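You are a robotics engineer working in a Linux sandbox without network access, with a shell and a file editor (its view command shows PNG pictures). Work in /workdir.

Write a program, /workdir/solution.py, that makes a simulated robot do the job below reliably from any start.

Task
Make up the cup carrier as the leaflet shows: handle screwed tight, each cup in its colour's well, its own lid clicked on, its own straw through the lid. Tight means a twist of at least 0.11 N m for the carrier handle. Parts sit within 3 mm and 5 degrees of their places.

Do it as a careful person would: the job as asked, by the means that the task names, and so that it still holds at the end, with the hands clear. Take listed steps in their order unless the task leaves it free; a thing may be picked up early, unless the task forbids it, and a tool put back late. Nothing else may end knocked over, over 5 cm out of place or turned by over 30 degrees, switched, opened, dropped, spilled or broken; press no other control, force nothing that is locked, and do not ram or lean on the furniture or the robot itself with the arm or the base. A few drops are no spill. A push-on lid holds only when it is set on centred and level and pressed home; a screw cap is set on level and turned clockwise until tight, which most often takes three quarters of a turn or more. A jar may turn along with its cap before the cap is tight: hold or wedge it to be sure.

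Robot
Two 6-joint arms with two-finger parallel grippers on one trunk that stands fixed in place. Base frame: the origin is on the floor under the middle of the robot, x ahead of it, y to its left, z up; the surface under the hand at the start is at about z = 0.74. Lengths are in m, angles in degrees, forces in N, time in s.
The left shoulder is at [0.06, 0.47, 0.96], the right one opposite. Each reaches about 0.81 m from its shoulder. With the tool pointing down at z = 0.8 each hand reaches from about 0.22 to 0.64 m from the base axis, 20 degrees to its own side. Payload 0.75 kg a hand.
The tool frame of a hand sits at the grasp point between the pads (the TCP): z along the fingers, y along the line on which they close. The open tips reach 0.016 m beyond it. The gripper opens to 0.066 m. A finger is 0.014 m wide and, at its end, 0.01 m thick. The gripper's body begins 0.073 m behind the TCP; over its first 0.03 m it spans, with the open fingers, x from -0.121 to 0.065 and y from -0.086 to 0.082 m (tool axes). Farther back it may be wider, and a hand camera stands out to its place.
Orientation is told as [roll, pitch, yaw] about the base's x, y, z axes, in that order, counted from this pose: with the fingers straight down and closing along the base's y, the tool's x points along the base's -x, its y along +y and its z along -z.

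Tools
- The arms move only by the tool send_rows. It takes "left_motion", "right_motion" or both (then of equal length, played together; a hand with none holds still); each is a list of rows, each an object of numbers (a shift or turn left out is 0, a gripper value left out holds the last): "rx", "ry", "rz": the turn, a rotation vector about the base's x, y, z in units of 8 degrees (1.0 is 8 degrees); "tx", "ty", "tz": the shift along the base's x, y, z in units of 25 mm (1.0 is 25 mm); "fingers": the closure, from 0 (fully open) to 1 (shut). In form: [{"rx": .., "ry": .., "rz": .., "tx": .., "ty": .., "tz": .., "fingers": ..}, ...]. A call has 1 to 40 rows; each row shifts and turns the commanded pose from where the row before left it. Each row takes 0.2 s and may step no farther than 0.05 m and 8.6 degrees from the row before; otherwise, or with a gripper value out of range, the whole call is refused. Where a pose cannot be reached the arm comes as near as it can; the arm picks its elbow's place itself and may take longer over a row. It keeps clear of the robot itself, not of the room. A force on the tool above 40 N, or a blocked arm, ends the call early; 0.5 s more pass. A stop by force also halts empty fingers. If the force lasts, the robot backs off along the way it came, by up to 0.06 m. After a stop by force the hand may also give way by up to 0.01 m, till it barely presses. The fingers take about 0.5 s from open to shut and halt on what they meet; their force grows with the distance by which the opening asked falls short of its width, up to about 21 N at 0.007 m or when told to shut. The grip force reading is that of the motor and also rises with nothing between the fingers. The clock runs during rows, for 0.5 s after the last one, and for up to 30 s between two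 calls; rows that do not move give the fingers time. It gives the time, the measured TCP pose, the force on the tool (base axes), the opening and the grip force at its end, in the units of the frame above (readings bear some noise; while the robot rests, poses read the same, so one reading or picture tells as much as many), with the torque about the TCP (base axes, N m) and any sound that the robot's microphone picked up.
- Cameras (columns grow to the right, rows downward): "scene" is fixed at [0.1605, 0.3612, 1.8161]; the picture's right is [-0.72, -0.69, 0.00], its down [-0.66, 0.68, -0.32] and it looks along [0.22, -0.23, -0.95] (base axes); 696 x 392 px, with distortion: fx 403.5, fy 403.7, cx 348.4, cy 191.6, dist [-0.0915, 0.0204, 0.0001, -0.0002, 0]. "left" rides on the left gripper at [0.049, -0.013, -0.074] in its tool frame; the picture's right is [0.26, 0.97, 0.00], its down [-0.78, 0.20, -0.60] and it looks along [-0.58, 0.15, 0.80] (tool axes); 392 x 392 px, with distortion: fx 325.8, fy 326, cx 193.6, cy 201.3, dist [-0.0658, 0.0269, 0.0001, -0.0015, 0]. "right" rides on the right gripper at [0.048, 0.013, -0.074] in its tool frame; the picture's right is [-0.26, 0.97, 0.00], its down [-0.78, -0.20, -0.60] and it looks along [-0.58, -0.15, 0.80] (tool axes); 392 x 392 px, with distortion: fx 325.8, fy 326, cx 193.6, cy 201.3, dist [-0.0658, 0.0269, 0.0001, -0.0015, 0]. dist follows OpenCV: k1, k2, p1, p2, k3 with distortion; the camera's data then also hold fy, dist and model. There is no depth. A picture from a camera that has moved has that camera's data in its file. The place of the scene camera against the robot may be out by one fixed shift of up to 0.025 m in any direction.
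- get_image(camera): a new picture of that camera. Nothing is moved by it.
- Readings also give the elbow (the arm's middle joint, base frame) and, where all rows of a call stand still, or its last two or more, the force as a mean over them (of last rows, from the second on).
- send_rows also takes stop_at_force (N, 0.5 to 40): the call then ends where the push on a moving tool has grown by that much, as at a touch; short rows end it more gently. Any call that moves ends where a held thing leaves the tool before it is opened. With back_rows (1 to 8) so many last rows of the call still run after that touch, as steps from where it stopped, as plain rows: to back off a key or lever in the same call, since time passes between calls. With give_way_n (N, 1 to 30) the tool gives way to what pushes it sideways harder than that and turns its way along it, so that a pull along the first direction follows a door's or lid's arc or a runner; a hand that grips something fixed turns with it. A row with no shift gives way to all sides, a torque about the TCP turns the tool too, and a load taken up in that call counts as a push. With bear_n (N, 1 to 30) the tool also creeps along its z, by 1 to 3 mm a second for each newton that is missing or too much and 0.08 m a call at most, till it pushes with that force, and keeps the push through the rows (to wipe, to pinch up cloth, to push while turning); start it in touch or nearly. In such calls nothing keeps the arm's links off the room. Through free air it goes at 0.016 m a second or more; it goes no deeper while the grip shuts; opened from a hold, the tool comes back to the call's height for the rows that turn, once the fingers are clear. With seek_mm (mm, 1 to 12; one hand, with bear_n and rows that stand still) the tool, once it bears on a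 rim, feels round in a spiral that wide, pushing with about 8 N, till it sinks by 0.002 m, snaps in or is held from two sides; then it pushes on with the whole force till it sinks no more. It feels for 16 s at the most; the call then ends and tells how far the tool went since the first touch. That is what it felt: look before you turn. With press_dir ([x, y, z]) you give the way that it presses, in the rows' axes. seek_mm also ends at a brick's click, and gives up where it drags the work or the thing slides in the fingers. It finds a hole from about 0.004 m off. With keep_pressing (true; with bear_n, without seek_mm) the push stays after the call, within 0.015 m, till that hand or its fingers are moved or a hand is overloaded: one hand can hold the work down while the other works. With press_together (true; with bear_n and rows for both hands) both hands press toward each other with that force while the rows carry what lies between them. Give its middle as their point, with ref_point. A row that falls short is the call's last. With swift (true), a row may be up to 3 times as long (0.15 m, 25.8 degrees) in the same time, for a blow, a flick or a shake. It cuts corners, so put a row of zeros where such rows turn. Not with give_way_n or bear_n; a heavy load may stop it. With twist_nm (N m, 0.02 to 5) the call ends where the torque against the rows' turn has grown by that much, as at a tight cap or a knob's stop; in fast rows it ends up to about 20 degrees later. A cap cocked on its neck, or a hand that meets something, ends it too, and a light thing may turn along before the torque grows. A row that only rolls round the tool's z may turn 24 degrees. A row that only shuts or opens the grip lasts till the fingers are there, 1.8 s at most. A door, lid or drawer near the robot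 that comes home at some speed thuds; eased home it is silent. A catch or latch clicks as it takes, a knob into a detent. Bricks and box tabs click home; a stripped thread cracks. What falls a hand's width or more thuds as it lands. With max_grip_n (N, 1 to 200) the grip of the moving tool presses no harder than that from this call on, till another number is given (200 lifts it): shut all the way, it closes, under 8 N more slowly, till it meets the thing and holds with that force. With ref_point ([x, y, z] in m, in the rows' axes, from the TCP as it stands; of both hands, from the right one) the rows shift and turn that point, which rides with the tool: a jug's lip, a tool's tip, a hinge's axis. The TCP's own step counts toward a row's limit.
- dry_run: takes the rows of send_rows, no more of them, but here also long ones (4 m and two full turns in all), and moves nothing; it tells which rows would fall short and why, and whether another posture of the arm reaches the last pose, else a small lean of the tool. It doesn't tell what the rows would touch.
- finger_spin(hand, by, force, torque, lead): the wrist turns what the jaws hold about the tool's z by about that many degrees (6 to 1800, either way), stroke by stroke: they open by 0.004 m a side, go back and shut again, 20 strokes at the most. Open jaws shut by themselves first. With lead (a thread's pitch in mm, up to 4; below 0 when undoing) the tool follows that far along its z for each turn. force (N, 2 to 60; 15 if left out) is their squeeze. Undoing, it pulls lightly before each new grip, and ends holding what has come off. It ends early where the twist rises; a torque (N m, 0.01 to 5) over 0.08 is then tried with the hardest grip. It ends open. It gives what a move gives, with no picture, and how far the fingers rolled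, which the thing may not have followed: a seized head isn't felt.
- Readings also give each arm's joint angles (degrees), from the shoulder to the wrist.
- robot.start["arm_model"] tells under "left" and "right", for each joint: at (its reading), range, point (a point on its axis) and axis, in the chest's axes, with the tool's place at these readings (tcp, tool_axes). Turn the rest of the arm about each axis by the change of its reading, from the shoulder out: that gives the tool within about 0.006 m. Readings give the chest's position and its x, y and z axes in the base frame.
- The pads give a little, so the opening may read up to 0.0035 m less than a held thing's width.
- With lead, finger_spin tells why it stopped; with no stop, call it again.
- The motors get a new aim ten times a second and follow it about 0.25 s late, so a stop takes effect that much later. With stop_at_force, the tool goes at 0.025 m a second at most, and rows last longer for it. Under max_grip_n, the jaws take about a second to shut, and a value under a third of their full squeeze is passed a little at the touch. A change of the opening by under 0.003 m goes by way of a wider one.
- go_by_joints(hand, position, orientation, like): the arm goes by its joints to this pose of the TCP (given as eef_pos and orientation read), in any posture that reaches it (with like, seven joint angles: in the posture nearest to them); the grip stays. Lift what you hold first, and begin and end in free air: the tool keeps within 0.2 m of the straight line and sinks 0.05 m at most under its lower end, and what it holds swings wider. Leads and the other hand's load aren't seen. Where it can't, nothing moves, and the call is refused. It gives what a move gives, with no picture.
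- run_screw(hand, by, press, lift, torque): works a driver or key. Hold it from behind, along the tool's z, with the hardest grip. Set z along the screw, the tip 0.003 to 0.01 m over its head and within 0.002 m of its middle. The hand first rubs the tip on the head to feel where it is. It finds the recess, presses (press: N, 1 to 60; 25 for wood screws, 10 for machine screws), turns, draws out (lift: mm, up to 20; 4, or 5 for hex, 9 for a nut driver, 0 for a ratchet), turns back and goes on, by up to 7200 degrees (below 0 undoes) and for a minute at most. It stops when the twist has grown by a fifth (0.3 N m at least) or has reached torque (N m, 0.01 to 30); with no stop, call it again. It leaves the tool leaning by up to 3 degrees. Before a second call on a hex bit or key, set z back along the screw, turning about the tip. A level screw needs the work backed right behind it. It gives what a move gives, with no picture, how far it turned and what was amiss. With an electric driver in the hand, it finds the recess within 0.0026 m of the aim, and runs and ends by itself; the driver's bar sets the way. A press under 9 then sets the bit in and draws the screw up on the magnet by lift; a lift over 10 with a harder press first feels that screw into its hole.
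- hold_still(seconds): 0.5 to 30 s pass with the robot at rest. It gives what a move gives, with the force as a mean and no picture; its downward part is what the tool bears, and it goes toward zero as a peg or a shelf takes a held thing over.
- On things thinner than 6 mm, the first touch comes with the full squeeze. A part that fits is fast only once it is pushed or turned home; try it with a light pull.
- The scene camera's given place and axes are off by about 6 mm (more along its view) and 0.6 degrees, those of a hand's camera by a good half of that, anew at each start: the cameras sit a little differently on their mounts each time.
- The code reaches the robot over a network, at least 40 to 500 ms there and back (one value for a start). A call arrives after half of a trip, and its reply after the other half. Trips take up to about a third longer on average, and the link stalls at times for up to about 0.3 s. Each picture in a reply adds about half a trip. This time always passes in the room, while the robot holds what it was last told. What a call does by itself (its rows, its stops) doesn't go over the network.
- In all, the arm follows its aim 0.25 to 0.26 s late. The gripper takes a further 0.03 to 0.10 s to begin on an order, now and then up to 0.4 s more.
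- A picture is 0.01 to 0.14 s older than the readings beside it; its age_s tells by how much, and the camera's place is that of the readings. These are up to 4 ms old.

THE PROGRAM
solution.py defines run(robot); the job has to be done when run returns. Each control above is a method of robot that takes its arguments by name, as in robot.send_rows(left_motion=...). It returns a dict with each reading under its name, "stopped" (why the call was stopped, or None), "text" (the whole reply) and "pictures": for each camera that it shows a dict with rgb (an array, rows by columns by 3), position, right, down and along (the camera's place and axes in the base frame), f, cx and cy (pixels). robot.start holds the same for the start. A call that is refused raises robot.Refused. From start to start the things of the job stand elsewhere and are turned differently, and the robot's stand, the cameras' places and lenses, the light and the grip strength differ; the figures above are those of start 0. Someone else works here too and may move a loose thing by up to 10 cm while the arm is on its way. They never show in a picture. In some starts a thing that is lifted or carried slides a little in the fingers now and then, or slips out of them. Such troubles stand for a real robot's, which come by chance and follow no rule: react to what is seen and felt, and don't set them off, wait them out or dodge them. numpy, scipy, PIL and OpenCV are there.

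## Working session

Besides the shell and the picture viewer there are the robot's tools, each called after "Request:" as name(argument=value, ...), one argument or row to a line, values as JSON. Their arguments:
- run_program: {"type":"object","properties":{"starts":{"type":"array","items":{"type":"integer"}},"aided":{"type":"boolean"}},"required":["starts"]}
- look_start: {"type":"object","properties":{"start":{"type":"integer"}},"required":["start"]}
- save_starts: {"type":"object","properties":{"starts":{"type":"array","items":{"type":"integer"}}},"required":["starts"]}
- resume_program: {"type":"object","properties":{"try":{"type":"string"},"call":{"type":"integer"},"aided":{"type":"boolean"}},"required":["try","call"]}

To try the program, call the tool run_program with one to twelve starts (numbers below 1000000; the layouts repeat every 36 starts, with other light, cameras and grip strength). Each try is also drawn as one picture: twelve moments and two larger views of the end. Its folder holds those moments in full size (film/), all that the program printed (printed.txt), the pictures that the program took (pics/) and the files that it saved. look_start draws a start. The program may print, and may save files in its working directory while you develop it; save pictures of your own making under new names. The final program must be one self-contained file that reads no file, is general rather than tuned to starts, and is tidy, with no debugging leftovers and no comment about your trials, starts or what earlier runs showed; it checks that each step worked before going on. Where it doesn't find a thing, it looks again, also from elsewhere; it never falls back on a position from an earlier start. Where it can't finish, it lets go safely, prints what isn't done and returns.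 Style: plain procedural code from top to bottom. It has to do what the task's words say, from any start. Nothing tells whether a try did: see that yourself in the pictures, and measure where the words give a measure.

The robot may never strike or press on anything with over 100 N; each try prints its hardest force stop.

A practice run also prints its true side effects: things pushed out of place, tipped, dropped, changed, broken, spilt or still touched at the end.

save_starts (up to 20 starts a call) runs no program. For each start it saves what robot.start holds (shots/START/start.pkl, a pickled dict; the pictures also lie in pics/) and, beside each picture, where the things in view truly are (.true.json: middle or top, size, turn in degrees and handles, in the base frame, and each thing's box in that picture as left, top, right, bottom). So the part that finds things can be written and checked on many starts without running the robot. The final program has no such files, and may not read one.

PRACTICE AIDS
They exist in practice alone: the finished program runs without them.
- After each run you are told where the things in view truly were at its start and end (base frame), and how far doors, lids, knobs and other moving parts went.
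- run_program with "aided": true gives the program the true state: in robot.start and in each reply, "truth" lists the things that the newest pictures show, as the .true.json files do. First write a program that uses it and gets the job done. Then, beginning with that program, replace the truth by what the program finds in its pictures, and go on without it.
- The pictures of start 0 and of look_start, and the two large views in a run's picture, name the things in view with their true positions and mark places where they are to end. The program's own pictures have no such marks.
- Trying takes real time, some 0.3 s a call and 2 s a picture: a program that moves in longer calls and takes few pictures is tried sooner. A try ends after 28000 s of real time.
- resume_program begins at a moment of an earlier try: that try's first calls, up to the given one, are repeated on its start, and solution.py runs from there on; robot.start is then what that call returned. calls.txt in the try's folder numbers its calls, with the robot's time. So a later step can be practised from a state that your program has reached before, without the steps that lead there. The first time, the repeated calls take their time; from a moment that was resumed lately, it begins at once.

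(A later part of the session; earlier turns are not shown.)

```bash
cd /workdir && cat src/b_vision.py
```

```text
# ---------------------------------------------------------------- pictures

EDGE_NOISE = 0.5    # px, of one point of an outline
EDGE_BIAS = 0.25    # px, common to all its points
SHAPE_NOISE = spread(0.0001, 0.05)


def colour_cast(rgb):
    """The logarithm of red and blue over green on the picture's white surfaces."""
    pixels = cv2.resize(rgb, None, fx=0.25, fy=0.25, interpolation=cv2.INTER_AREA).reshape(-1, 3) + 1.0
    tints = np.log(pixels[:, [0, 2]] / pixels[:, [1]])
    tints = tints[(pixels.max(1) > 50) & (np.abs(tints + [0, 0.05]) < 0.25).all(1)]
    if len(tints) < 100:
        return np.zeros(2)
    cast = np.array([np.median(tints[:, 0]), np.percentile(tints[:, 1], 70)])
    for _ in range(5):
        away = norm(tints - cast)
        cast = np.median(tints[away <= max(0.06, away.min())], 0)
    return cast


def colour_labels(rgb):
    smooth = cv2.GaussianBlur(rgb, (0, 0), 0.6).clip(0) + 4
    redness, blueness = np.log(smooth[..., 0] / smooth[..., 1]), np.log(smooth[..., 2] / smooth[..., 1])
    labels = np.full(redness.shape, PLAIN, np.uint8)
    labels[smooth.max(2) < 42] = DARK
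    labels[(redness > 0.17) & (blueness < -0.12)] = WOOD
    labels[(redness > 0.25) & (blueness > -0.33 * redness - 0.02)] = RED
    labels[(redness < -0.17) & (blueness < -0.1)] = GREEN
    labels[(blueness > 0.22) & (redness < 0.1)] = BLUE
    labels[smooth.max(2) < 20] = DARK
    return labels


def to_pixels(picture, points):
    return points[..., :2] / points[..., 2:] * picture["focal"] + picture["middle"]


def robot_depth(picture):
    """For each pixel, about how far off the robot itself is there; infinite where it does not show."""
    patches, into = [], inverse(picture["pose"])
    angles = np.arange(12) * np.pi / 6
    for hand in HANDS:
        q, gap = picture["at"][hand] + joint_error(hand, picture["at"][hand]), arms[hand]["gap"]
        own = things[picture["camera"]]["parent"] == hand
        for side in (1, -1):
            corners = put(into @ tool(hand, q), (FINGER + [0, gap / 2, 0]) * [1, side, 1])
            patches += [(0 if own else corners[:, 2].mean() - 0.02, corners)]
        centres, radii = arm_balls(hand, q, gap)
        for centre, radius in zip(put(into, centres), radii):
            if radius > 0.01 and not own:
                ring = put(pointing(centre, centre), np.c_[np.cos(angles), np.sin(angles), 0 * angles] * (1.2 * radius))
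                patches.append((centre[2], ring))
    depth = np.full(picture["shape"], np.inf, np.float32)
    for distance, corners in sorted(patches, key=lambda patch: -patch[0]):
        if corners[:, 2].min() > 0.005:
            cv2.fillConvexPoly(depth, cv2.convexHull(to_pixels(picture, corners).round().astype(np.int32)), float(distance))
    return cv2.erode(depth, np.ones((7, 7), np.uint8))


def bare_picture(camera, at):
    """What is known of a picture before it is taken at the given readings."""
    picture = dict(state["lenses"][camera], camera=camera, at=at, pose=locate(camera, at)[0])
    return picture | dict(robot=robot_depth(picture))


def develop(camera, shot):
    """Undistorts and white-balances a shot, and labels its colours."""
    picture = bare_picture(camera, readings())
    state["casts"][camera].append(colour_cast(shot["rgb"]))
    red, blue = np.median(state["casts"][camera], 0)
    matrix = np.array([[shot["f"], 0, shot["cx"]], [0, shot["fy"], shot["cy"]], [0, 0, 1]])
    maps = cv2.initUndistortRectifyMap(matrix, np.array(shot["dist"]), None, matrix, picture["shape"][::-1], cv2.CV_32FC1)
    balanced = (shot["rgb"] * np.exp([-red, 0, -blue])).astype(np.float32)
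    picture["rgb"] = cv2.remap(balanced, *maps, cv2.INTER_CUBIC)
    picture["labels"] = colour_labels(picture["rgb"])
    picture["labels"][(picture["robot"] < np.inf) & (picture["labels"] == PLAIN) | (picture["robot"] == 0)] = DARK
    return picture


def shoot(camera):
    source = camera.split()[0]
    return develop(camera, state["robot"].get_image(camera=source)["pictures"][source])


# ---------------------------------------------------------------- outlines

def in_view(picture, points, border=5):
    pixels = to_pixels(picture, points)
    return (points[..., 2] > 0.03) & ((pixels > border) & (pixels < np.array(picture["shape"][::-1]) - border)).all(-1)


def shows(picture, points):
    """Which points (base frame) lie in the picture and are not hidden by the robot."""
    seen = put(inverse(picture["pose"]), points)
    shown = in_view(picture, seen)
    columns, rows = to_pixels(picture, seen[shown]).astype(int).T
    shown[shown] = picture["robot"][rows, columns] > seen[shown, 2]
    return shown


def outline(name, pose, picture, others):
    """Points on the visible outline of a thing, in its own frame, with their outward normals and labels."""
    view = inverse(picture["pose"]) @ pose
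    found = [(np.zeros((0, 3)), np.zeros((0, 2)), np.zeros(0, int))]
    for index, part in enumerate(SHAPES[name]):
        corners = part["points"]
        seen = put(view, corners)
        flat = (seen[:, :2] / seen[:, 2:].clip(0.02) * picture["focal"]).astype(np.float32)
        ring = cv2.convexHull(flat, returnPoints=False)[:, 0]
        after = np.roll(ring, -1)
        sides = flat[after] - flat[ring]
        ends = np.cumsum(norm(sides) + 1e-6)
        along = np.arange(1.0, ends[-1], max(3, ends[-1] / 250))
        side = np.searchsorted(ends, along)
        back = ((ends[side] - along) / (norm(sides)[side] + 1e-6))[:, None]
        points = corners[ring[side]] * back + corners[after[side]] * (1 - back)
        keep = in_view(picture, put(view, points)) & (np.minimum(seen[ring, 2], seen[after, 2])[side] > 0.02)
        found.append((points[keep], unit(sides[side, ::-1] * [1, -1])[keep], np.full(keep.sum(), index)))
    points, normals, indices = (np.concatenate(column) for column in zip(*found))
    labels = np.array([part["label"] for part in SHAPES[name]])[indices]
    columns, rows = to_pixels(picture, put(view, points)).round().astype(int).T
    clear = picture["robot"][rows, columns] > put(view, points)[:, 2]
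    eye, placed = picture["pose"][:3, 3], put(pose, points)
    if kind(name) == "straw" and pose[2, 2] > 0.9:
        clear &= placed[:, 2] > TABLE + SOCKET + 0.005
    beside = placed + np.c_[normals / picture["focal"], 0 * indices] @ picture["pose"][:3, :3].T * 2.5 * norm(placed - eye)[:, None]
    for bodies, own in ((solids({name: (pose, SHAPES[name])}), True), (others, False)):
        foreign = (bodies["index"][:, None] != indices) | (not own)
        hidden = ray_hits(bodies, eye, placed, -0.0005) < 1
        hits = ray_hits(bodies, eye, beside, 0)
        blends = (bodies["label"][:, None] == labels) & (labels != PLAIN) & (hits < np.inf)
        clear &= ~(foreign & (hidden | blends | (hits < 0.97))).any(0)
    return points[clear], normals[clear], labels[clear]


def find_edges(picture, pixels, normals, labels, reach):
    """Searches along each normal for the edge where the label ends; gives offsets, finds and uncovered points."""
    steps = np.arange(-reach - 3, reach + 3.01, 0.5)
    lines = (pixels[:, None] + steps[:, None] * normals[:, None]).astype(np.float32)
    rgb = cv2.remap(picture["rgb"], lines[..., 0], lines[..., 1], cv2.INTER_CUBIC)
    seen = cv2.remap(picture["labels"], lines[..., 0], lines[..., 1], cv2.INTER_NEAREST, borderValue=DARK)
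    rgb -= rgb.mean(2, keepdims=True) * np.where(labels == PLAIN, 0, 0.8)[:, None, None]    # shadows count for little
    slope = np.pad(norm(rgb[:, 2:] - rgb[:, :-2]), ((0, 0), (1, 1)))

    def near(values, *offsets):
        return sum(values[:, 6 + k:len(steps) - 6 + k] * 1.0 for k in offsets) / len(offsets)

    mine, dark = seen == labels[:, None], seen == DARK
    ending = np.where(labels[:, None] == PLAIN, near(mine, -3) * 0.6 + near(~mine, 4) * 0.4,
                      near(mine, -1, -2, -3) - near(mine, 4, 5, 6))
    score = ((near(slope, 0) >= near(slope, -1)) & (near(slope, 0) > near(slope, 1)) & (near(slope, 0) > 2.5)
             & (ending > 0.5) & (near(dark, 4, 5, 6) < 0.5))
    score = score * ending * np.sqrt(near(slope, 0)) * np.exp(-0.5 * (steps[6:-6] / reach) ** 2)
    rows, best = np.arange(len(pixels)), score.argmax(1)
    before, peak, beyond = (slope[rows, best + k] for k in (5, 6, 7))
    offsets = steps[best + 6] + 0.25 * (before - beyond) / np.minimum(before - 2 * peak + beyond, -1e-6)
    return offsets, score[rows, best] > 0, ~dark[:, np.abs(steps) < 4].any(1)


def edge_derivative(picture, pose, points, normals):
    """How far outline points move along their normals, in px, for a small motion of the thing."""
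    view = inverse(picture["pose"]) @ pose
    seen = put(view, points)
    across = normals * picture["focal"] / seen[:, 2:]
    way = np.c_[across, -(across * seen[:, :2]).sum(1) / seen[:, 2]] @ view[:3, :3]
    return np.c_[way, np.cross(points, way)]


def condense(derivative, misses, weights):
    """Boils many edge points down to six equations of unit noise, allowing for a common bias of the edges."""
    rows = np.c_[np.ones(len(misses)), derivative, misses] * (np.sqrt(weights) / EDGE_NOISE)[:, None]
    triangle = np.linalg.qr(np.vstack([rows, np.diag([1 / EDGE_BIAS] + [0] * 7)]), mode="r")
    return triangle[1:7, 1:7], triangle[1:7, 7]


def fit(name, guess, doubt, pictures, reach):
    """Lays a thing's outline on the edges in the pictures, starting reach px around the guess.

    Gives the pose, its equations, the number of outline points in plain view and the share that fits.
    """
    pose, others, firmness = guess, surroundings([name]), inverse(doubt)
    for reach in np.r_[np.geomspace(max(reach, 3), 2.5, 2 + int(reach / 4)), 2.5]:
        matches = []
        for picture in pictures:
            points, normals, labels = outline(name, pose, picture, others)
            if len(points):
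                pixels = to_pixels(picture, put(inverse(picture["pose"]) @ pose, points))
                offsets, found, bare = find_edges(picture, pixels, normals, labels, round(2 * reach) / 2)
                matches.append((picture, points, normals, (pixels * normals).sum(1) + offsets, found, bare, labels))
        if not matches:
            return dict(pose=guess, seen=0, share=0.0)
        found, bare, labels = (np.concatenate([match[k] for match in matches]) for k in (4, 5, 6))
        for scale in (reach / 2, reach / 4, max(reach / 8, 0.5)):
            misses = np.concatenate([(to_pixels(picture, put(inverse(picture["pose"]) @ pose, points)) * normals).sum(1) - edges
                                     for picture, points, normals, edges, *_ in matches])
            derivative = np.vstack([edge_derivative(match[0], pose, *match[1:3]) for match in matches])
            weights = found / (1 + (misses / scale) ** 2) * np.where(labels == PLAIN, min(0.7, 5 / reach ** 2), 1)
            matrix, rest = condense(derivative, misses, weights)
            step = -np.linalg.solve(matrix.T @ matrix + firmness, matrix.T @ rest + firmness @ untwist(inverse(guess) @ pose))
            pose, rest, misses = pose @ twist(step), rest + matrix @ step, misses + derivative @ step
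    counts = bare * np.where(labels == PLAIN, 0.3, 1)
    share = counts @ (found & (np.abs(misses) < 1)) / max(counts.sum(), 1)
    return dict(pose=pose, matrix=matrix, rest=rest, seen=counts.sum(), share=share)


def observe(name, picture, guess=None, widest=16):
    """Feeds the filter with a thing's outline. True if it is there, False if not, None if it is hidden."""
    picture["pose"], eye_derivative = locate(picture["camera"], picture["at"])
    pose, derivative = locate(name, picture["at"])
    derivative = adjoint(inverse(pose)) @ (derivative - eye_derivative)
    points, normals, _ = outline(name, pose, picture, surroundings([name]))
    if len(points) < 15:
        return None
    doubt = derivative @ state["P"] @ derivative.T + spread(0.0015, 1, SHAPES[name][0]["centre"])
    moves = edge_derivative(picture, pose, points, normals)
    reach = np.clip(2.5 * np.sqrt(((moves @ doubt) * moves).sum(1).mean()), 3, widest)
    result = fit(name, pose if guess is None else guess, doubt, [picture], reach)
    if result["seen"] < 15:
        return None
    if result["share"] < 0.55:
        return False
    matrix = result["matrix"]
    surprise = -result["rest"] - matrix @ untwist(inverse(result["pose"]) @ pose)
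    noise = np.eye(6) + matrix @ SHAPE_NOISE @ matrix.T
    if guess is None and surprise @ np.linalg.solve(gain(state["P"], matrix @ derivative, noise)[1], surprise) > 30:
        if result["share"] < 0.7 or result["seen"] < 30:
            return None
        loosen(name, spread(0.003, 1.5, SHAPES[name][0]["centre"]))
    feed(matrix @ derivative, surprise, noise)
    return True


def glance(camera):
    """Takes a picture and tells for each known thing what observe made of it."""
    picture = shoot(camera)
    return {name: observe(name, picture) for name in present()}


# ---------------------------------------------------------------- finding things

def occupancy(points, label, pictures):
    """For each point, the share of the pictures that show the label there; other things may hide it."""
    flat = points.reshape(-1, 3).T.astype(np.float32)
    yes, total = np.zeros(flat.shape[1], np.float32), np.full(flat.shape[1], 0.4, np.float32)
    worth = np.array([1, 0.3, 0.3, 0.3, 0.3, 0], np.float32)
    worth[label] = 1
    for picture in pictures:
        into = inverse(picture["pose"]).astype(np.float32)
        x, y, z = into[:3, :3] @ flat + into[:3, 3:]
        z = np.maximum(z, 1e-4)
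        column, row = ((part / z * np.float32(focal) + np.float32(middle + 1.5)).clip(0, size + 1).astype(np.int32)
                       for part, focal, middle, size in zip((x, y), picture["focal"], picture["middle"], picture["shape"][::-1]))
        seen = np.pad(picture["labels"], 1, constant_values=DARK)[row, column]
        yes += seen == label
        total += worth[seen]
    return (yes / total).reshape(points.shape[:-1])


def likeness(name, poses, pictures):
    """How well a thing at each pose fills its colours in the pictures, with none of them around it."""
    parts = [part for part in SHAPES[name] if part["label"] != PLAIN]
    parts = parts if name == "carrier" else parts[:1]
    count, score = 10 if name == "carrier" else 24, 0
    angles = np.arange(count) * 2.4
    for part in parts:
        ways = np.c_[np.cos(angles), np.sin(angles)]
        ways /= np.abs(ways).max(1, keepdims=True) if name == "tray" else 1
        skin = np.c_[ways, np.linspace(-0.9, 0.9, count)] * part["size"][:3]
        around = np.vstack([skin + np.c_[ways, 0 * angles] * 0.007, np.outer([-1, 1, 1, 1], UP) * (part["size"][2] + 0.016)])
        inside = skin * ([0.8, 0.8, 1] if part["size"][0] > 0.01 else [0, 0, 1])
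        filled = occupancy(put(poses @ part["centre"], np.vstack([inside, around])), part["label"], pictures)
        score = score + filled[:, :count].mean(1) - 0.8 * filled[:, count:].mean(1)
    return score / len(parts)


def unexplained(picture, name):
    """The picture without the patches of colour that the other known things account for."""
    labels, pose = picture["labels"].copy(), locate(picture["camera"], picture["at"])[0]
    for other in present():
        for part in SHAPES[other] if other != name else []:
            corners = put(inverse(pose) @ locate(other, picture["at"])[0], part["points"])
            if corners[:, 2].min() > 0.02:
                patch = np.zeros_like(labels)
                cv2.fillConvexPoly(patch, cv2.convexHull(to_pixels(picture, corners).round().astype(np.int32)), 1)
                labels[(cv2.dilate(patch, np.ones((9, 9), np.uint8)) > 0) & (labels == part["label"])] = DARK
    return picture | dict(labels=labels, pose=pose)


def coloured_points(label, pictures, top):
    """Points over the table, up to the height top, at which most pictures show this colour."""
    points = [np.zeros((0, 3))]
    for picture in pictures:
        pixels = np.argwhere(picture["labels"] == label)[:, ::-1]
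        if len(pixels) > 20:
            rays = np.c_[(chance.choice(pixels, 6000) - picture["middle"]) / picture["focal"], np.ones(6000)] @ picture["pose"][:3, :3].T
            lengths = (chance.uniform(TABLE, top, 6000) - picture["pose"][2, 3]) / rays[:, 2]
            points.append((picture["pose"][:3, 3] + rays * lengths[:, None])[lengths > 0.05])
    points = np.vstack(points)
    points = points[((points[:, :2] > (0.15, -0.7)) & (points[:, :2] < (1.0, 0.95))).all(1)]
    points = points[occupancy(points, label, pictures) > 0.55]
    return chance.permutation(points[np.unique((points / 0.003).astype(int), axis=0, return_index=True)[1]])


def candidates(name, pictures):
    """The few poses at which the colours in the pictures suit a thing best."""
    part, flat = SHAPES[name][0], name in ("carrier", "tray")
    height, radius, half = part["centre"][2, 3], part["size"][0], part["size"][2]
    points = coloured_points(part["label"], pictures, TABLE + height + half + (0 if flat else 0.04))[:1500]
    if len(points) == 0:
        return []
    apart = norm(points[:, None] - points)
    first = chance.integers(len(points), size=2500)
    second = ((apart[first] < 2 * part["size"][:3].max()) * chance.random(apart[first].shape)).argmax(1)
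    upright = (chance.random(len(first)) < 0.4) | flat
    axes = np.where(upright[:, None], UP, points[first] - points[second] + 1e-6)
    poses = pointing(axes, (points[first] + points[second]) / 2) @ turn(2, chance.uniform(0, 2 * np.pi, len(first)))
    poses[upright, 2, 3] = TABLE + height + (0 if flat else 0.006)

    def rate(centres):
        """Their likeness, less a penalty for floating or sinking."""
        steep = np.abs(centres[:, 2, 2]).clip(0, 1)
        lowest = centres[:, 2, 3] - steep * height - np.sqrt(1 - steep ** 2) * radius - TABLE
        return likeness(name, centres @ inverse(part["centre"]), pictures) - 8 * (np.abs(lowest - 0.004) - 0.005).clip(0)

    scores = rate(poses)
    best = np.argsort(-scores)[:60]
    poses, scores, each = poses[best], scores[best], np.arange(len(best))
    freedom = np.array([1, 1, 0, 0, 0, 20] if flat else [1, 1, 1, 15, 15, 0])
    for size in (0.01, 0.006, 0.004, 0.002, 0.0015, 0.001):
        steps = chance.normal(0, size, (len(best), 16, 6)) * freedom * (chance.random((len(best), 16, 6)) < 0.6)
        steps[:, 0] = 0
        trials = poses[:, None] @ twist(steps.reshape(-1, 6)).reshape(-1, 16, 4, 4)
        rated = rate(trials.reshape(-1, 4, 4)).reshape(-1, 16)
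        poses, scores = trials[each, rated.argmax(1)], rated.max(1)
    distinct = []
    for pose in poses[np.argsort(-scores)]:
        if all(norm(pose[:3, 3] - other[:3, 3]) > 0.025 for other in distinct):
            distinct.append(pose)
    ends = [np.eye(4)] if flat else [np.eye(4), turn(0, np.pi)]
    guesses = [pose @ end @ inverse(part["centre"]) for pose in distinct[:4] for end in ends]
    if name == "handle":    # the knob alone tells little of where the rod points
        guesses += [pointing(np.array([np.cos(a), np.sin(a), 0.03]), distinct[0][:3, 3]) @ inverse(part["centre"])
                    for a in np.arange(0, 360, 6) * DEG if distinct[0][2, 3] < TABLE + 0.08]
        guesses += [shift(*pose[:3, 3]) @ inverse(part["centre"]) for pose in distinct[:2]]
    return [guess for guess in guesses if guess[2, 2] > -0.7 or kind(name) == "cup"]


def rests(name, pose):
    """Whether a thing at this pose would lie on the table, on a board or on something else."""
    points = put(pose, np.vstack([part["points"] for part in SHAPES[name]]))
    lowest = points[:, 2].min() - TABLE
    return lowest > -0.008 and (lowest < 0.016 or abs(distances(surroundings([name, "leaflet"]), points).min()) < 0.004)


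def search(name, pictures):
    """The pose at which the pictures show a thing, or None."""
    pictures = [unexplained(picture, name) for picture in pictures]
    centre = SHAPES[name][0]["centre"]
    best, best_score = None, 0.55
    for guess in candidates(name, pictures):
        middle = (guess @ centre)[None, :3, 3]
        showing = [picture for picture in pictures if shows(picture, middle)[0]]
        showing = sorted(showing, key=lambda picture: norm(picture["pose"][:3, 3] - middle[0]))[:5]
        pose = fit(name, guess, spread(0.005, 6, centre), showing, 7)["pose"]
        results = [fit(name, pose, spread(0.003, 1, centre), [picture], 5) for picture in showing]
        score = sum(result["share"] * result["seen"] for result in results) / (sum(result["seen"] for result in results) + 15)
        if score > best_score and len(showing) > 1 and rests(name, pose):
            best, best_score = pose, score
    return best
```

```bash
cd /workdir && cat src/c_motion.py
```

```text
# ---------------------------------------------------------------- driving the arms

TOOL_DOWN = np.diag([-1.0, 1.0, -1.0])
# A joint stops short of its command by a constant, a share of its load and its friction.
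LAG = np.array([[0, -0.9, -0.43, 0, -0.08, 0], [0] * 6, [0.12, 0.7, 0.52, 0.25, 0.27, 0.1]]).T * DEG
LAG_DOUBT = np.array([[0.1, 0.6, 0.4, 0.1, 0.2, 0.1], [0, 0.15, 0.15, 0.3, 0.3, 0], [0.08, 0.25, 0.2, 0.15, 0.15, 0.08]]).T * DEG
STIFFNESS = np.array([60, 265, 227, 20, 80, 15])    # N m / rad


def note(reply):
    """Takes over the readings of a reply; the tool's pose refines the coarser joint angles."""
    state["reply"] = reply
    for hand, sign in zip(HANDS, (-1, 1)):
        q = np.array(reply[hand + "_joint angles"])[[0, 1, 3, 4, 5, 6]] * [sign, 1, 1, sign, 1, sign] * DEG
        frames = links(hand, q)
        rotation = Rotation.from_euler("xyz", reply[hand + "_orientation"], degrees=True).as_matrix() @ TOOL_DOWN
        miss = untwist(inverse(frames[6]) @ frame(rotation, reply[hand + "_eef_pos"]))
        trust = np.repeat([3.0, 1.0], 3)
        motions = adjoint(inverse(frames[6])) @ screws(frames) * trust[:, None]
        q += np.linalg.solve(motions.T @ motions + np.eye(6), motions.T @ (miss * trust))
        moved = norm(q - arms[hand].get("reading", q))
        if moved > 0.05 * DEG:
            fade_slack(hand, moved)
        arms[hand].update(reading=q, gap=reply[hand + "_finger_gap"])
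    return reply


def lag_terms(hand, reading, direction):
    return np.c_[np.ones(6), moments(links(hand, reading)), direction * np.ones(6)]


def command_for(hand, reading, direction):
    """The pose to command so that joints that move in this direction stop at reading."""
    return tool(hand, reading + (arms[hand]["lag"] * lag_terms(hand, reading, direction)).sum(1))


def learn_lag(hand, wanted, direction):
    """Corrects the lag model of the joints that have clearly moved."""
    arm = arms[hand]
    terms = lag_terms(hand, wanted, direction)
    for joint in np.flatnonzero(np.abs(direction) == 1):
        arm["lag doubt"][joint, 0, 0] += (0.03 * DEG) ** 2
        weights, expected = gain(arm["lag doubt"][joint], terms[[joint]], (0.08 * DEG) ** 2)
        arm["lag"][joint] += weights[:, 0] * np.clip(wanted[joint] - arm["reading"][joint], -0.5 * DEG, 0.5 * DEG)
        arm["lag doubt"][joint] -= weights @ expected @ weights.T


def send(hand, poses, **options):
    """Leads the commanded pose through poses, one row or more each; gives the reason if it was stopped."""
    arm, rows = arms[hand], []
    for pose in poses:
        step = np.r_[(pose - arm["command"])[:3, 3] / 0.025, untwist(pose @ inverse(arm["command"]))[3:] / (8 * DEG)]
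        count = int(max(norm(step[:3]) / 1.9, norm(step[3:]) / 1.05)) + 1
        rows += [dict(zip(("tx", "ty", "tz", "rx", "ry", "rz"), (step / count).tolist()))] * count
        arm["command"] = pose
    for first in range(0, len(rows), 40):
        reply = note(state["robot"].send_rows(**{hand + "_motion": rows[first:first + 40]}, **options))
        if reply["stopped"]:
            arm.update(command=command_for(hand, arm["reading"], 0), in_step=False)
            return reply["stopped"]
    return None


def restate_command(hand):
    """In free air, commands a pose outright, for the rows that follow to count from."""
    arm = arms[hand]
    arm.update(command=command_for(hand, arm["reading"], 0), in_step=True)
    orientation = Rotation.from_matrix(arm["command"][:3, :3] @ TOOL_DOWN).as_euler("xyz", degrees=True)
    try:
        note(state["robot"].go_by_joints(hand=hand, position=arm["command"][:3, 3].tolist(), orientation=orientation.tolist(),
                                         like=state["reply"][hand + "_joint angles"]))
    except state["robot"].Refused:
        arm["in_step"] = False


def follow(hand, path, free=True, **options):
    """Moves through true joint angles, one set a row, and leaves the joints resting amid their friction."""
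    wanted = np.array([q - joint_error(hand, q - state["x"][SLOTS[hand]][:6]) for q in path])
    steps = np.diff(np.vstack([arms[hand]["reading"], wanted]), axis=0)
    directions = np.clip(steps / (0.03 * DEG), -1, 1)
    late = np.clip(steps[-3:].sum(0) / (0.03 * DEG), -1, 1)
    commands = [command_for(hand, q, direction) for q, direction in zip(wanted[:-1], directions)]
    stopped = send(hand, commands + [command_for(hand, wanted[-1], late)] * 3 + [command_for(hand, wanted[-1], 0)], **options)
    if stopped and not options:
        raise Setback(f"the {hand} arm was stopped: {stopped}")
    if free and not stopped:
        learn_lag(hand, wanted[-1], late * (np.abs(steps[-3:].sum(0)) > 0.15 * DEG))
    return stopped


def eased(count):
    """count steps from 0 to 1 that start and end gently."""
    speeds = np.minimum(np.minimum(np.arange(count), np.arange(count)[::-1]) + 0.5, 2)
    return np.cumsum(speeds) / speeds.sum()


def trace(hand, poses):
    """The joint angles for a series of tool poses, in the arm's present posture."""
    now = joints(hand)
    path = joints_for(hand, poses, np.sign(now[4]))
    if np.isnan(path).any() or np.abs(np.diff(np.vstack([now, path]), axis=0)).max() > 30 * DEG:
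        raise Setback(f"the {hand} arm cannot reach")
    return path


def glide(hand, goal, step=0.012, **options):
    """Moves the tool in a straight line."""
    start = where(hand)
    way = untwist(inverse(start) @ goal)
    count = int(max(norm(way[:3]) / step, norm(way[3:]) / (4 * DEG)) * 1.2 + 1.5)
    return follow(hand, trace(hand, start @ twist(eased(count)[:, None] * way)), **options)


def set_fingers(hand, gap):
    """Opens the fingers to gap, or with gap 0 shuts them with their full force."""
    note(state["robot"].send_rows(**{hand + "_motion": [dict(fingers=float(np.clip(1 - gap / OPEN, 0, 1)))] * 2}))


# ---------------------------------------------------------------- keeping clear

CLOSE = 0.008    # the least room at a working pose
WIDE = 0.028     # the room kept on the way
# Balls (x, y, z, radius) in the tool's frame. Those at the fingertips are too small, as these may come closer.
FINGER_BALLS = np.array([[x, y, z, r] for xs, y, z, r in [
    ((-1, 5), 5, 11, -2), ((-1, 6), 6, 1, 1), ((-4, 8), 8, -11, 4), ((-7, 9), 11, -25, 7),
    ((-11, 11), 16, -42, 12), ((-15, 15), 17, -60, 14)] for x in xs]) / 1000
PALM_BALLS = np.array([[x, y, -88, 18] for x in (-22, 12) for y in range(-69, 70, 23)] + [
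    [-10, 0, -125, 36], [51, -13, -83, 20], [35, -10, -105, 18], [-95, 0, -117, 31], [-62, 0, -120, 28],
    [0, 0, -165, 42], [0, 0, -200, 42]]) / 1000
ARM_SHARES = np.linspace(0, 0.8, 5)[:, None]
ARM_RADII = np.repeat([0.06, 0.045, 0.038], [1, 4, 5])


def load(hand):
    """The name of what the hand holds, or None."""
    return next((name for name in present() if things[name]["parent"] == hand), None)


def thing_balls(name):
    """Small balls that line a thing's surface."""
    balls = []
    for part in SHAPES[name]:
        radius, half = part["size"][0], part["size"][2]
        angles = np.linspace(0, 2 * np.pi, 8 if radius > 0.007 else 1, endpoint=False)
        for z in np.linspace(0.004 - half, half - 0.004, int(half / 0.011) + 1):
            balls += [[(radius - 0.004) * np.cos(a), (radius - 0.004) * np.sin(a), part["centre"][2, 3] + z, 0.004] for a in angles]
    return np.array(balls)


def hand_balls(hand, pose, gap):
    """The centres and radii of balls that cover a hand."""
    balls = np.vstack([FINGER_BALLS, FINGER_BALLS * [1, -1, 1, 1], PALM_BALLS * [1, 1 if hand == "left" else -1, 1, 1]])
    opening = np.outer(np.repeat([0.5, -0.5, 0], [len(FINGER_BALLS)] * 2 + [len(PALM_BALLS)]), [0, 1, 0])
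    return put(pose, balls[:, :3] + np.asarray(gap)[..., None, None] * opening), balls[:, 3]


def arm_balls(hand, q, gap):
    """The same for the whole arm; the upper arm and forearm come last."""
    frames = links(hand, q)
    centres, radii = hand_balls(hand, frames[..., 6, :, :], gap)
    shoulder, elbow, wrist = (frames[..., k, None, :3, 3] for k in (1, 2, 4))
    return (np.concatenate([centres, shoulder + (elbow - shoulder) * ARM_SHARES, elbow + (wrist - elbow) * ARM_SHARES], -2),
            np.r_[radii, ARM_RADII])


def ball_gaps(first, first_radii, second, second_radii):
    """The least distance between two sets of balls."""
    squares = (first ** 2).sum(-1)[..., :, None] + (second ** 2).sum(-1)[..., None, :] - 2 * first @ np.swapaxes(second, -1, -2)
    return (np.sqrt(np.abs(squares)) - first_radii[:, None] - second_radii).min((-1, -2))


def obstacles(hand, skip=(), other_arm=True):
    """What a hand has to keep clear of, and the balls of its load."""
    held, other = load(hand), OTHER[hand]
    scene = dict(solids=surroundings([held, *skip], state["unknown"]), load=np.zeros((0, 4)), arm=None)
    if held and held not in skip:
        scene["load"] = thing_balls(held)
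        scene["load"][:, :3] = put(inverse(where(hand)) @ where(held), scene["load"][:, :3])
    if other_arm:
        centres, radii = arm_balls(other, np.array([joints(other), *arms[other]["plans"]]), arms[other]["gap"])
        scene["arm"] = centres.reshape(-1, 3), np.tile(radii, len(centres))
    return scene


def room(hand, q, scene, gap=None):
    """The distance from the arm and its load to the nearest obstacle, for each row of joint angles."""
    gap = np.broadcast_to(arms[hand]["gap"] if gap is None else gap, len(q))
    if len(q) > 100:
        return np.concatenate([room(hand, q[k:k + 100], scene, gap[k:k + 100]) for k in range(0, len(q), 100)])
    centres, radii = arm_balls(hand, q, gap)
    own = ball_gaps(centres[:, :-12], radii[:-12], centres[:, -10:], radii[-10:]) + 0.015
    centres = np.concatenate([centres, put(tool(hand, q), scene["load"][:, :3])], 1)
    radii = np.r_[radii, scene["load"][:, 3]]
    nearest = distances(scene["solids"], centres.reshape(-1, 3)).min(0).reshape(centres.shape[:2])
    least = np.minimum((np.minimum(nearest, centres[..., 2] - TABLE) - radii).min(1), own)
    return np.minimum(least, ball_gaps(centres, radii, *scene["arm"])) if scene["arm"] else least


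# ---------------------------------------------------------------- paths

LEVERS = np.array([0.5, 0.5, 0.4, 0.15, 0.22, 0.1])    # m of the hand's travel for a joint's radian


def route(hand, goal):
    """Joint angles between which straight moves lead clear of everything to goal."""
    scene, ends = obstacles(hand), np.array([joints(hand), goal])
    at_ends = room(hand, ends, scene)

    def advance(start, end):
        """How far the way is clear from start to end, and whether that is all of it."""
        line = np.linspace(start, end, int(norm((end - start) * LEVERS) / 0.015) + 2)
        needed = (at_ends - 0.002 + 0.1 * norm((line[:, None] - ends) * LEVERS)).min(1).clip(None, WIDE)
        blocked = np.flatnonzero(room(hand, line, scene) < needed)
        return (line[max(blocked[0] - 2, 0)], False) if len(blocked) else (end, True)

    def grow(tree, target):
        branch = min(tree, key=lambda branch: norm((branch[-1] - target) * LEVERS))
        reached, arrived = advance(branch[-1], target)
        tree.append(branch + [reached])
        return arrived

    trees = [[[ends[0]]], [[ends[1]]]]
    joined = grow(trees[0], goal)
    for attempt in range(500):
        if joined:
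            break
        tree, opposite = trees[attempt % 2], trees[1 - attempt % 2]
        raised = np.array([0, -0.2, -0.2, 0, 0, 0]) + chance.normal(0, 0.2 + min(attempt / 150, 0.6), 6) * [0.6, 0.6, 0.6, 1, 1, 1]
        middle = ends[attempt % 2] + (ends[1 - attempt % 2] - ends[attempt % 2]) * chance.random() ** 2
        offset = state["x"][SLOTS[hand]][:6]
        grow(tree, np.clip(middle + raised, LOWEST + offset, HIGHEST + offset))
        joined = grow(opposite, tree[-1][-1])
    if not joined:
        raise Setback(f"no clear way for the {hand} arm")
    path = trees[0][-1][:-1] + trees[1][-1][::-1]
    for _ in range(25 if len(path) > 2 else 0):
        first, second = np.sort(chance.choice(len(path) - 1, 2, replace=False))
        cut = [path[k] + (path[k + 1] - path[k]) * chance.random() for k in (first, second)]
        if advance(*cut)[1]:
            path = path[:first + 1] + cut + path[second + 1:]
    corners = [path[0]]
    while len(path) > 1:
        path = path[next((k for k in range(len(path) - 1, 1, -1) if advance(path[0], path[k])[1]), 1):]
        corners.append(path[0])
    return corners


def travel(hand, goal):
    """Takes the arm to true joint angles, round whatever is in the way."""
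    for _ in range(3):
        if not arms[hand]["in_step"]:
            restate_command(hand)
        corners, path = route(hand, goal), []
        for start, end in zip(corners, corners[1:]):
            poses = tool(hand, np.linspace(start, end, 11))
            steps = np.array([untwist(step) for step in inverse(poses[:-1]) @ poses[1:]])
            rows = max(norm(steps[:, :3]).max() / 0.035, norm(steps[:, 3:]).max() / (7.5 * DEG), np.abs(end - start).max() / (100 * DEG))
            path += list(start + eased(int(10 * rows) + 3)[:, None] * (end - start))
        follow(hand, path)
        if np.abs(joints(hand) - goal).max() < 5 * DEG:
            return
    raise Setback(f"the {hand} arm does not get to its goal")


def park(hand):
    """Moves an arm up and to its own side."""
    side = 1 if hand == "left" else -1
    goal = np.array([side * 5, -35, 115, 0, 85, 0]) * DEG
    if norm((joints(hand) - goal) * LEVERS) > 0.05:
        travel(hand, goal)


# ---------------------------------------------------------------- choosing views

def offset_derivative(name, base, key, at=None):
    """How the filter's state moves name against base at the frame key; tilts count as at 5 cm."""
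    derivative = adjoint(inverse(key)) @ (locate(name, at)[1] - locate(base, at)[1])
    return derivative * np.array([1, 1, 0.5, 0.05, 0.05, 0])[:, None]


def doubt_of(derivative, covariance):
    return np.sqrt(np.trace(derivative @ covariance @ derivative.T))


def foresee(hand, q, names):
    """The filter's covariance as a picture of these things from the joint angles q would leave it."""
    picture = bare_picture(hand + " camera", readings() | {hand: q - joint_error(hand, q)})
    eye_derivative, covariance = locate(picture["camera"], picture["at"])[1], state["P"]
    for name in names:
        pose, derivative = locate(name, picture["at"])
        points, normals, labels = outline(name, pose, picture, surroundings([name]))
        weights = np.where(labels == PLAIN, 0.2, 0.6)
        if weights.sum() > 12:
            matrix, _ = condense(edge_derivative(picture, pose, points, normals), 0 * weights, weights)
            weights, expected = gain(covariance, matrix @ adjoint(inverse(pose)) @ (derivative - eye_derivative),
                                     np.eye(6) + matrix @ SHAPE_NOISE @ matrix.T)
            covariance = covariance - weights @ expected @ weights.T
    return covariance


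def viewpoints(hand, target, near, far, count=1500):
    """Clear joint angles from which the hand's camera faces target, the handiest first."""
    ways = unit(chance.normal(size=(count, 3)))
    ways[:, 2] = np.abs(ways[:, 2])
    eyes = pointing(-ways, target + ways * chance.uniform(near, far, (count, 1))) @ turn(2, chance.uniform(0, 2 * np.pi, count))
    q = joints_for(hand, eyes @ inverse(things[hand + " camera"]["base"]), 1)
    q = q[within_limits(hand, q) & (q[:, 4] > 15 * DEG) & (np.abs(q[:, 3]) < 120 * DEG)]
    q = q[room(hand, q, obstacles(hand)) > WIDE] if len(q) else q
    return q[np.argsort(norm((q - joints(hand)) * LEVERS))]


def go_to_view(hand, target, names, derivative, near=0.13, far=0.35):
    """Takes the hand's camera to where seeing these things tells most about derivative. False if nowhere."""
    views = viewpoints(hand, target, near, far)
    views = views[np.unique((np.linspace(0, 0.99, 36) ** 2 * len(views)).astype(int))] if len(views) else views
    costs = [doubt_of(derivative, foresee(hand, q, names)) * (1 + 0.3 * norm((q - joints(hand)) * LEVERS)) for q in views]
    for best in np.argsort(costs)[:3]:
        try:
            travel(hand, views[best])
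            return True
        except Setback:
            continue
    return False
```

```bash
cd /workdir && cat src/d_survey.py
```

```text
# ---------------------------------------------------------------- getting to know the table

PARTS = ["handle"] + [f"{colour} {part}" for part in ("cup", "lid", "straw") for colour in COLOURS]
# How far out the arms, the hand cameras and the scene camera may be.
PRIOR = np.r_[np.tile(np.r_[OFFSET, SAG, SLACK], 2), np.repeat([0.0035, 0.4 * DEG, 0.0035, 0.4 * DEG, 0.02, 0.7 * DEG], 3)]


def begin(robot):
    """Sets up the arms, the cameras and the filter from the readings at the start."""
    for table in (state, arms, things, fixtures):
        table.clear()
    state.update(robot=robot, x=np.zeros(STATES), P=np.zeros((STATES, STATES)), lenses={}, casts={}, unknown={})
    for hand in HANDS:
        arms[hand] = {"lag": LAG.copy(), "lag doubt": LAG_DOUBT[:, :, None] ** 2 * np.eye(3), "in_step": False, "plans": []}
    note(robot.start)
    for camera, parent in zip(CAMERAS, HANDS + (None,)):
        shot = robot.start["pictures"][camera.split()[0]]
        axes = Rotation.from_matrix(np.array([shot["right"], shot["down"], shot["along"]]).T).as_matrix()
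        attach(camera, parent, frame(axes, shot["position"]), 0)
        state["lenses"][camera] = dict(focal=np.array([shot["f"], shot["fy"]]), middle=np.array([shot["cx"], shot["cy"]]),
                                       shape=shot["rgb"].shape[:2])
        state["casts"][camera] = [colour_cast(shot["rgb"])]
    state["P"][:len(PRIOR), :len(PRIOR)] = np.diag(PRIOR ** 2)
    for hand in HANDS:
        arms[hand]["command"] = command_for(hand, arms[hand]["reading"], 0)
    fixtures["trunk"] = (shift(-0.1, 0, 0), [box_part(DARK, 0.55, 1.2, 0.86)])


def upright(name, z):
    """The pose that a thing would have if it stood straight with its foot at the height z."""
    pose = where(name)
    return shift(*pose[:2, 3], z) @ inverse(pointing(pose[:3, 2], np.zeros(3))) @ frame(pose[:3, :3], np.zeros(3))


def level_carrier():
    align("carrier", upright("carrier", TABLE), [1, 1, 0.0003], [0.1, 0.1, 1000])


def sight_carrier(picture):
    """Finds the carrier in one picture of a camera that may still be far out, and feeds the filter."""
    if "carrier" in things and observe("carrier", picture):
        return True
    picture["pose"] = locate(picture["camera"], picture["at"])[0]
    for guess in candidates("carrier", [picture]):
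        result = fit("carrier", guess, spread(0.03, 6), [picture], 12)
        if result["share"] > 0.6 and result["seen"] > 50:
            if "carrier" not in things:
                attach("carrier", None, guess, spread([0.03, 0.03, 0.0003], [0.1, 0.1, 10]))
            return bool(observe("carrier", picture, result["pose"]))
    return False


def sight_fingers(hand, pictures):
    """Learns how a camera sits on its hand from the open fingers, which stay put in all its pictures."""
    rgb = np.max([picture["rgb"] for picture in pictures if picture["camera"] == hand + " camera"], 0)
    grey = rgb.mean(2).clip(0, 255).astype(np.uint8)
    dark = grey < cv2.threshold(grey, 0, 1, cv2.THRESH_OTSU)[0]
    picture = bare_picture(hand + " camera", readings())
    picture.update(rgb=rgb, labels=np.where(dark, RUBBER, PLAIN).astype(np.uint8), robot=np.full(grey.shape, np.inf))
    attach("open fingers", hand, where(hand), spread(0.0003, 0.2))
    result = fit("open fingers", where(hand), spread(0.004, 0.5), [picture], 32)
    observe("open fingers", picture, result["pose"])
    del things["open fingers"]


def reweigh(pictures):
    """Weighs all pictures afresh, as the first ones were weighed round a poor estimate."""
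    fixed = np.r_[0:12, 18:30, 36:len(PRIOR)]
    doubts = PRIOR.copy()
    doubts[fixed] *= 2
    state["P"] = np.diag(np.r_[doubts, np.tile(np.repeat([0.01, 5 * DEG], 3), len(SHAPES))] ** 2)
    for hand in HANDS:
        sight_fingers(hand, pictures)
    for before, picture in zip(pictures[:1] + pictures, pictures):
        for hand in HANDS:
            fade_slack(hand, norm(picture["at"][hand] - before["at"][hand]))
        for name in present():
            observe(name, picture, where(name), 8)
    feed(np.eye(STATES)[fixed], -state["x"][fixed], np.diag(PRIOR[fixed] ** 2))
    level_carrier()


def calibrate():
    """Learns the errors of arms and cameras from views of the carrier, high above everything. Gives the pictures."""
    state["unknown"] = dict(front=(shift(0.7, 0.1, TABLE), [box_part(PLAIN, 1.0, 2.0, 0.23)]),
                            back=(shift(1.1, 0.1, TABLE), [box_part(PLAIN, 0.9, 2.0, 0.29)]))
    for hand in HANDS:
        lifted = where(hand)
        lifted[2, 3] = max(lifted[2, 3], 1.04)
        if not np.isnan(joints_for(hand, lifted, 1)).any():
            glide(hand, lifted, 0.03, free=False)
    for hand in sorted(HANDS, key=lambda hand: -abs(where(hand)[1, 3])):
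        park(hand)
    pictures = [shoot("scene camera")]
    sight_carrier(pictures[0])
    for hand in HANDS:
        working = viewpoints(hand, np.array([0.45, SHOULDER[hand][1] / 3, 0.8]), 0.3, 0.4)[::8]
        seen = 0
        for _ in range(12):
            if "carrier" in things:
                derivative = np.vstack([offset_derivative(hand, "carrier", tool(hand, q) @ shift(z=0.1), {hand: q}) for q in working])
                go_to_view(hand, where("carrier")[:3, 3], ["carrier"], derivative, 0.3, 0.5)
            else:
                travel(hand, viewpoints(hand, chance.normal([0.45, 0.1, TABLE], [0.05, 0.08, 0]), 0.4, 0.5)[0])
            pictures.append(shoot(hand + " camera"))
            seen += sight_carrier(pictures[-1])
            if seen == 6:
                break
        if seen < 4:
            raise Setback(f"the {hand} camera does not find the carrier")
        park(hand)
    reweigh(pictures)
    return pictures


def insight(picture, spots):
    """For each spot, how well a picture fixes its place: the inverse of a covariance."""
    rays = spots - picture["pose"][:3, 3]
    across = np.eye(3) - unit(rays)[:, :, None] * unit(rays)[:, None]
    return across * (shows(picture, spots) / norm(rays).clip(0.3) ** 2)[:, None, None]


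def look_around(hand, spots, pictures, count):
    """Adds pictures from where the hand's camera tells most about the spots that is not yet known."""
    camera = hand + " camera"
    known = 2 * np.eye(3) + sum(insight(picture, spots) for picture in pictures)
    views = np.vstack([chance.permutation(viewpoints(hand, spot, 0.3, 0.55, 400))[:10] for spot in chance.choice(spots, 12)])
    insights = np.array([insight(bare_picture(camera, readings() | {hand: q - joint_error(hand, q)}), spots) for q in views])
    for _ in range(min(count, len(views))):
        doubts = np.trace(inverse(known + insights), axis1=2, axis2=3).mean(1)
        best = (doubts * (1 + 0.15 * norm((views - joints(hand)) * LEVERS))).argmin()
        known, insights[best] = known + insights[best], 0
        try:
            travel(hand, views[best])
        except Setback:
            continue
        pictures.append(shoot(camera))


def take_stock(names, pictures):
    """Searches the pictures for those of these things that are not known, and notes the ones found."""
    for name in names:
        pose = None if name in things else search(name, pictures)
        if pose is not None:
            attach(name, None, pose, spread(0.002, 2, SHAPES[name][0]["centre"]))


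def note_leaflet(pictures):
    """Finds the leaflet behind the carrier, as the leaning plane on which the pictures' patterns agree."""
    x, y = where("carrier")[:2, 3]
    lean, cell, feet, agreement = 32 * DEG, 0.004, np.arange(x + 0.05, x + 0.45, 0.004), []
    greys = [np.where(picture["robot"] < np.inf, np.nan, cv2.GaussianBlur(picture["rgb"].mean(2), (0, 0), 1)) for picture in pictures]
    for foot in feet:
        plane = np.array([[0, cell * np.sin(lean), foot], [cell, 0, y - 0.5], [0, cell * np.cos(lean), TABLE + 0.01], [0, 0, 1]])
        patterns = []
        for picture, grey in zip(pictures, greys):
            lens = np.c_[np.diag(np.r_[picture["focal"], 1])[:, :2], np.r_[picture["middle"], 1]]
            flat = cv2.warpPerspective(grey, lens @ (inverse(picture["pose"]) @ plane)[:3], (250, 72),
                                       flags=cv2.WARP_INVERSE_MAP | cv2.INTER_LINEAR, borderValue=np.nan)
            patterns.append(np.nan_to_num(cv2.Laplacian(flat, -1, ksize=5) / 300).clip(-1, 1))
        products = (np.sum(patterns, 0) ** 2 - np.sum(np.square(patterns), 0)) / (np.count_nonzero(patterns, 0) ** 2 + 5)
        agreement.append(np.convolve(products.sum(0), np.ones(round(0.42 / cell)), "same"))
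    best = np.max(agreement, 1).argmax()
    middle = np.flatnonzero(agreement[best] > 0.98 * agreement[best].max()).mean()
    foot = shift(feet[best], y - 0.5 + middle * cell, TABLE)
    fixtures["leaflet"] = (foot @ turn(1, lean), [box_part(PLAIN, 0.012, 0.43, 0.315)])
    fixtures["leaflet's stand"] = (foot @ shift(x=0.145), [box_part(PLAIN, 0.1, 0.43, 0.15)])


def note_rack():
    """Places the board with the sockets by the straws that still stand in it."""
    places = [where(f"{colour} straw")[:2, 3] - SOCKETS[colour] for colour in COLOURS if f"{colour} straw" in things
              and things[f"{colour} straw"]["parent"] is None and where(f"{colour} straw")[2, 2] > 0.98]
    if places:
        fixtures["rack"] = (shift(*np.median(places, 0), TABLE), RACK)


def survey(pictures):
    """Finds all parts, and what else stands among them."""
    middle = where("carrier")[1, 3]
    for count in (5, 3, 3):
        for hand, side in zip(HANDS, (1, -1)):
            spots = chance.uniform((0.28, 0.08, TABLE), (0.8, 0.55, TABLE + 0.18), (150, 3)) * [1, side, 1] + [0, middle, 0]
            look_around(hand, spots, pictures, count)
            park(hand)
        pictures.append(shoot("scene camera"))
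        take_stock(["tray"] + PARTS, pictures)
        if all(name in things for name in PARTS):
            break
    reweigh(pictures)
    note_leaflet(pictures)
    note_rack()
    state["unknown"] = {}
```

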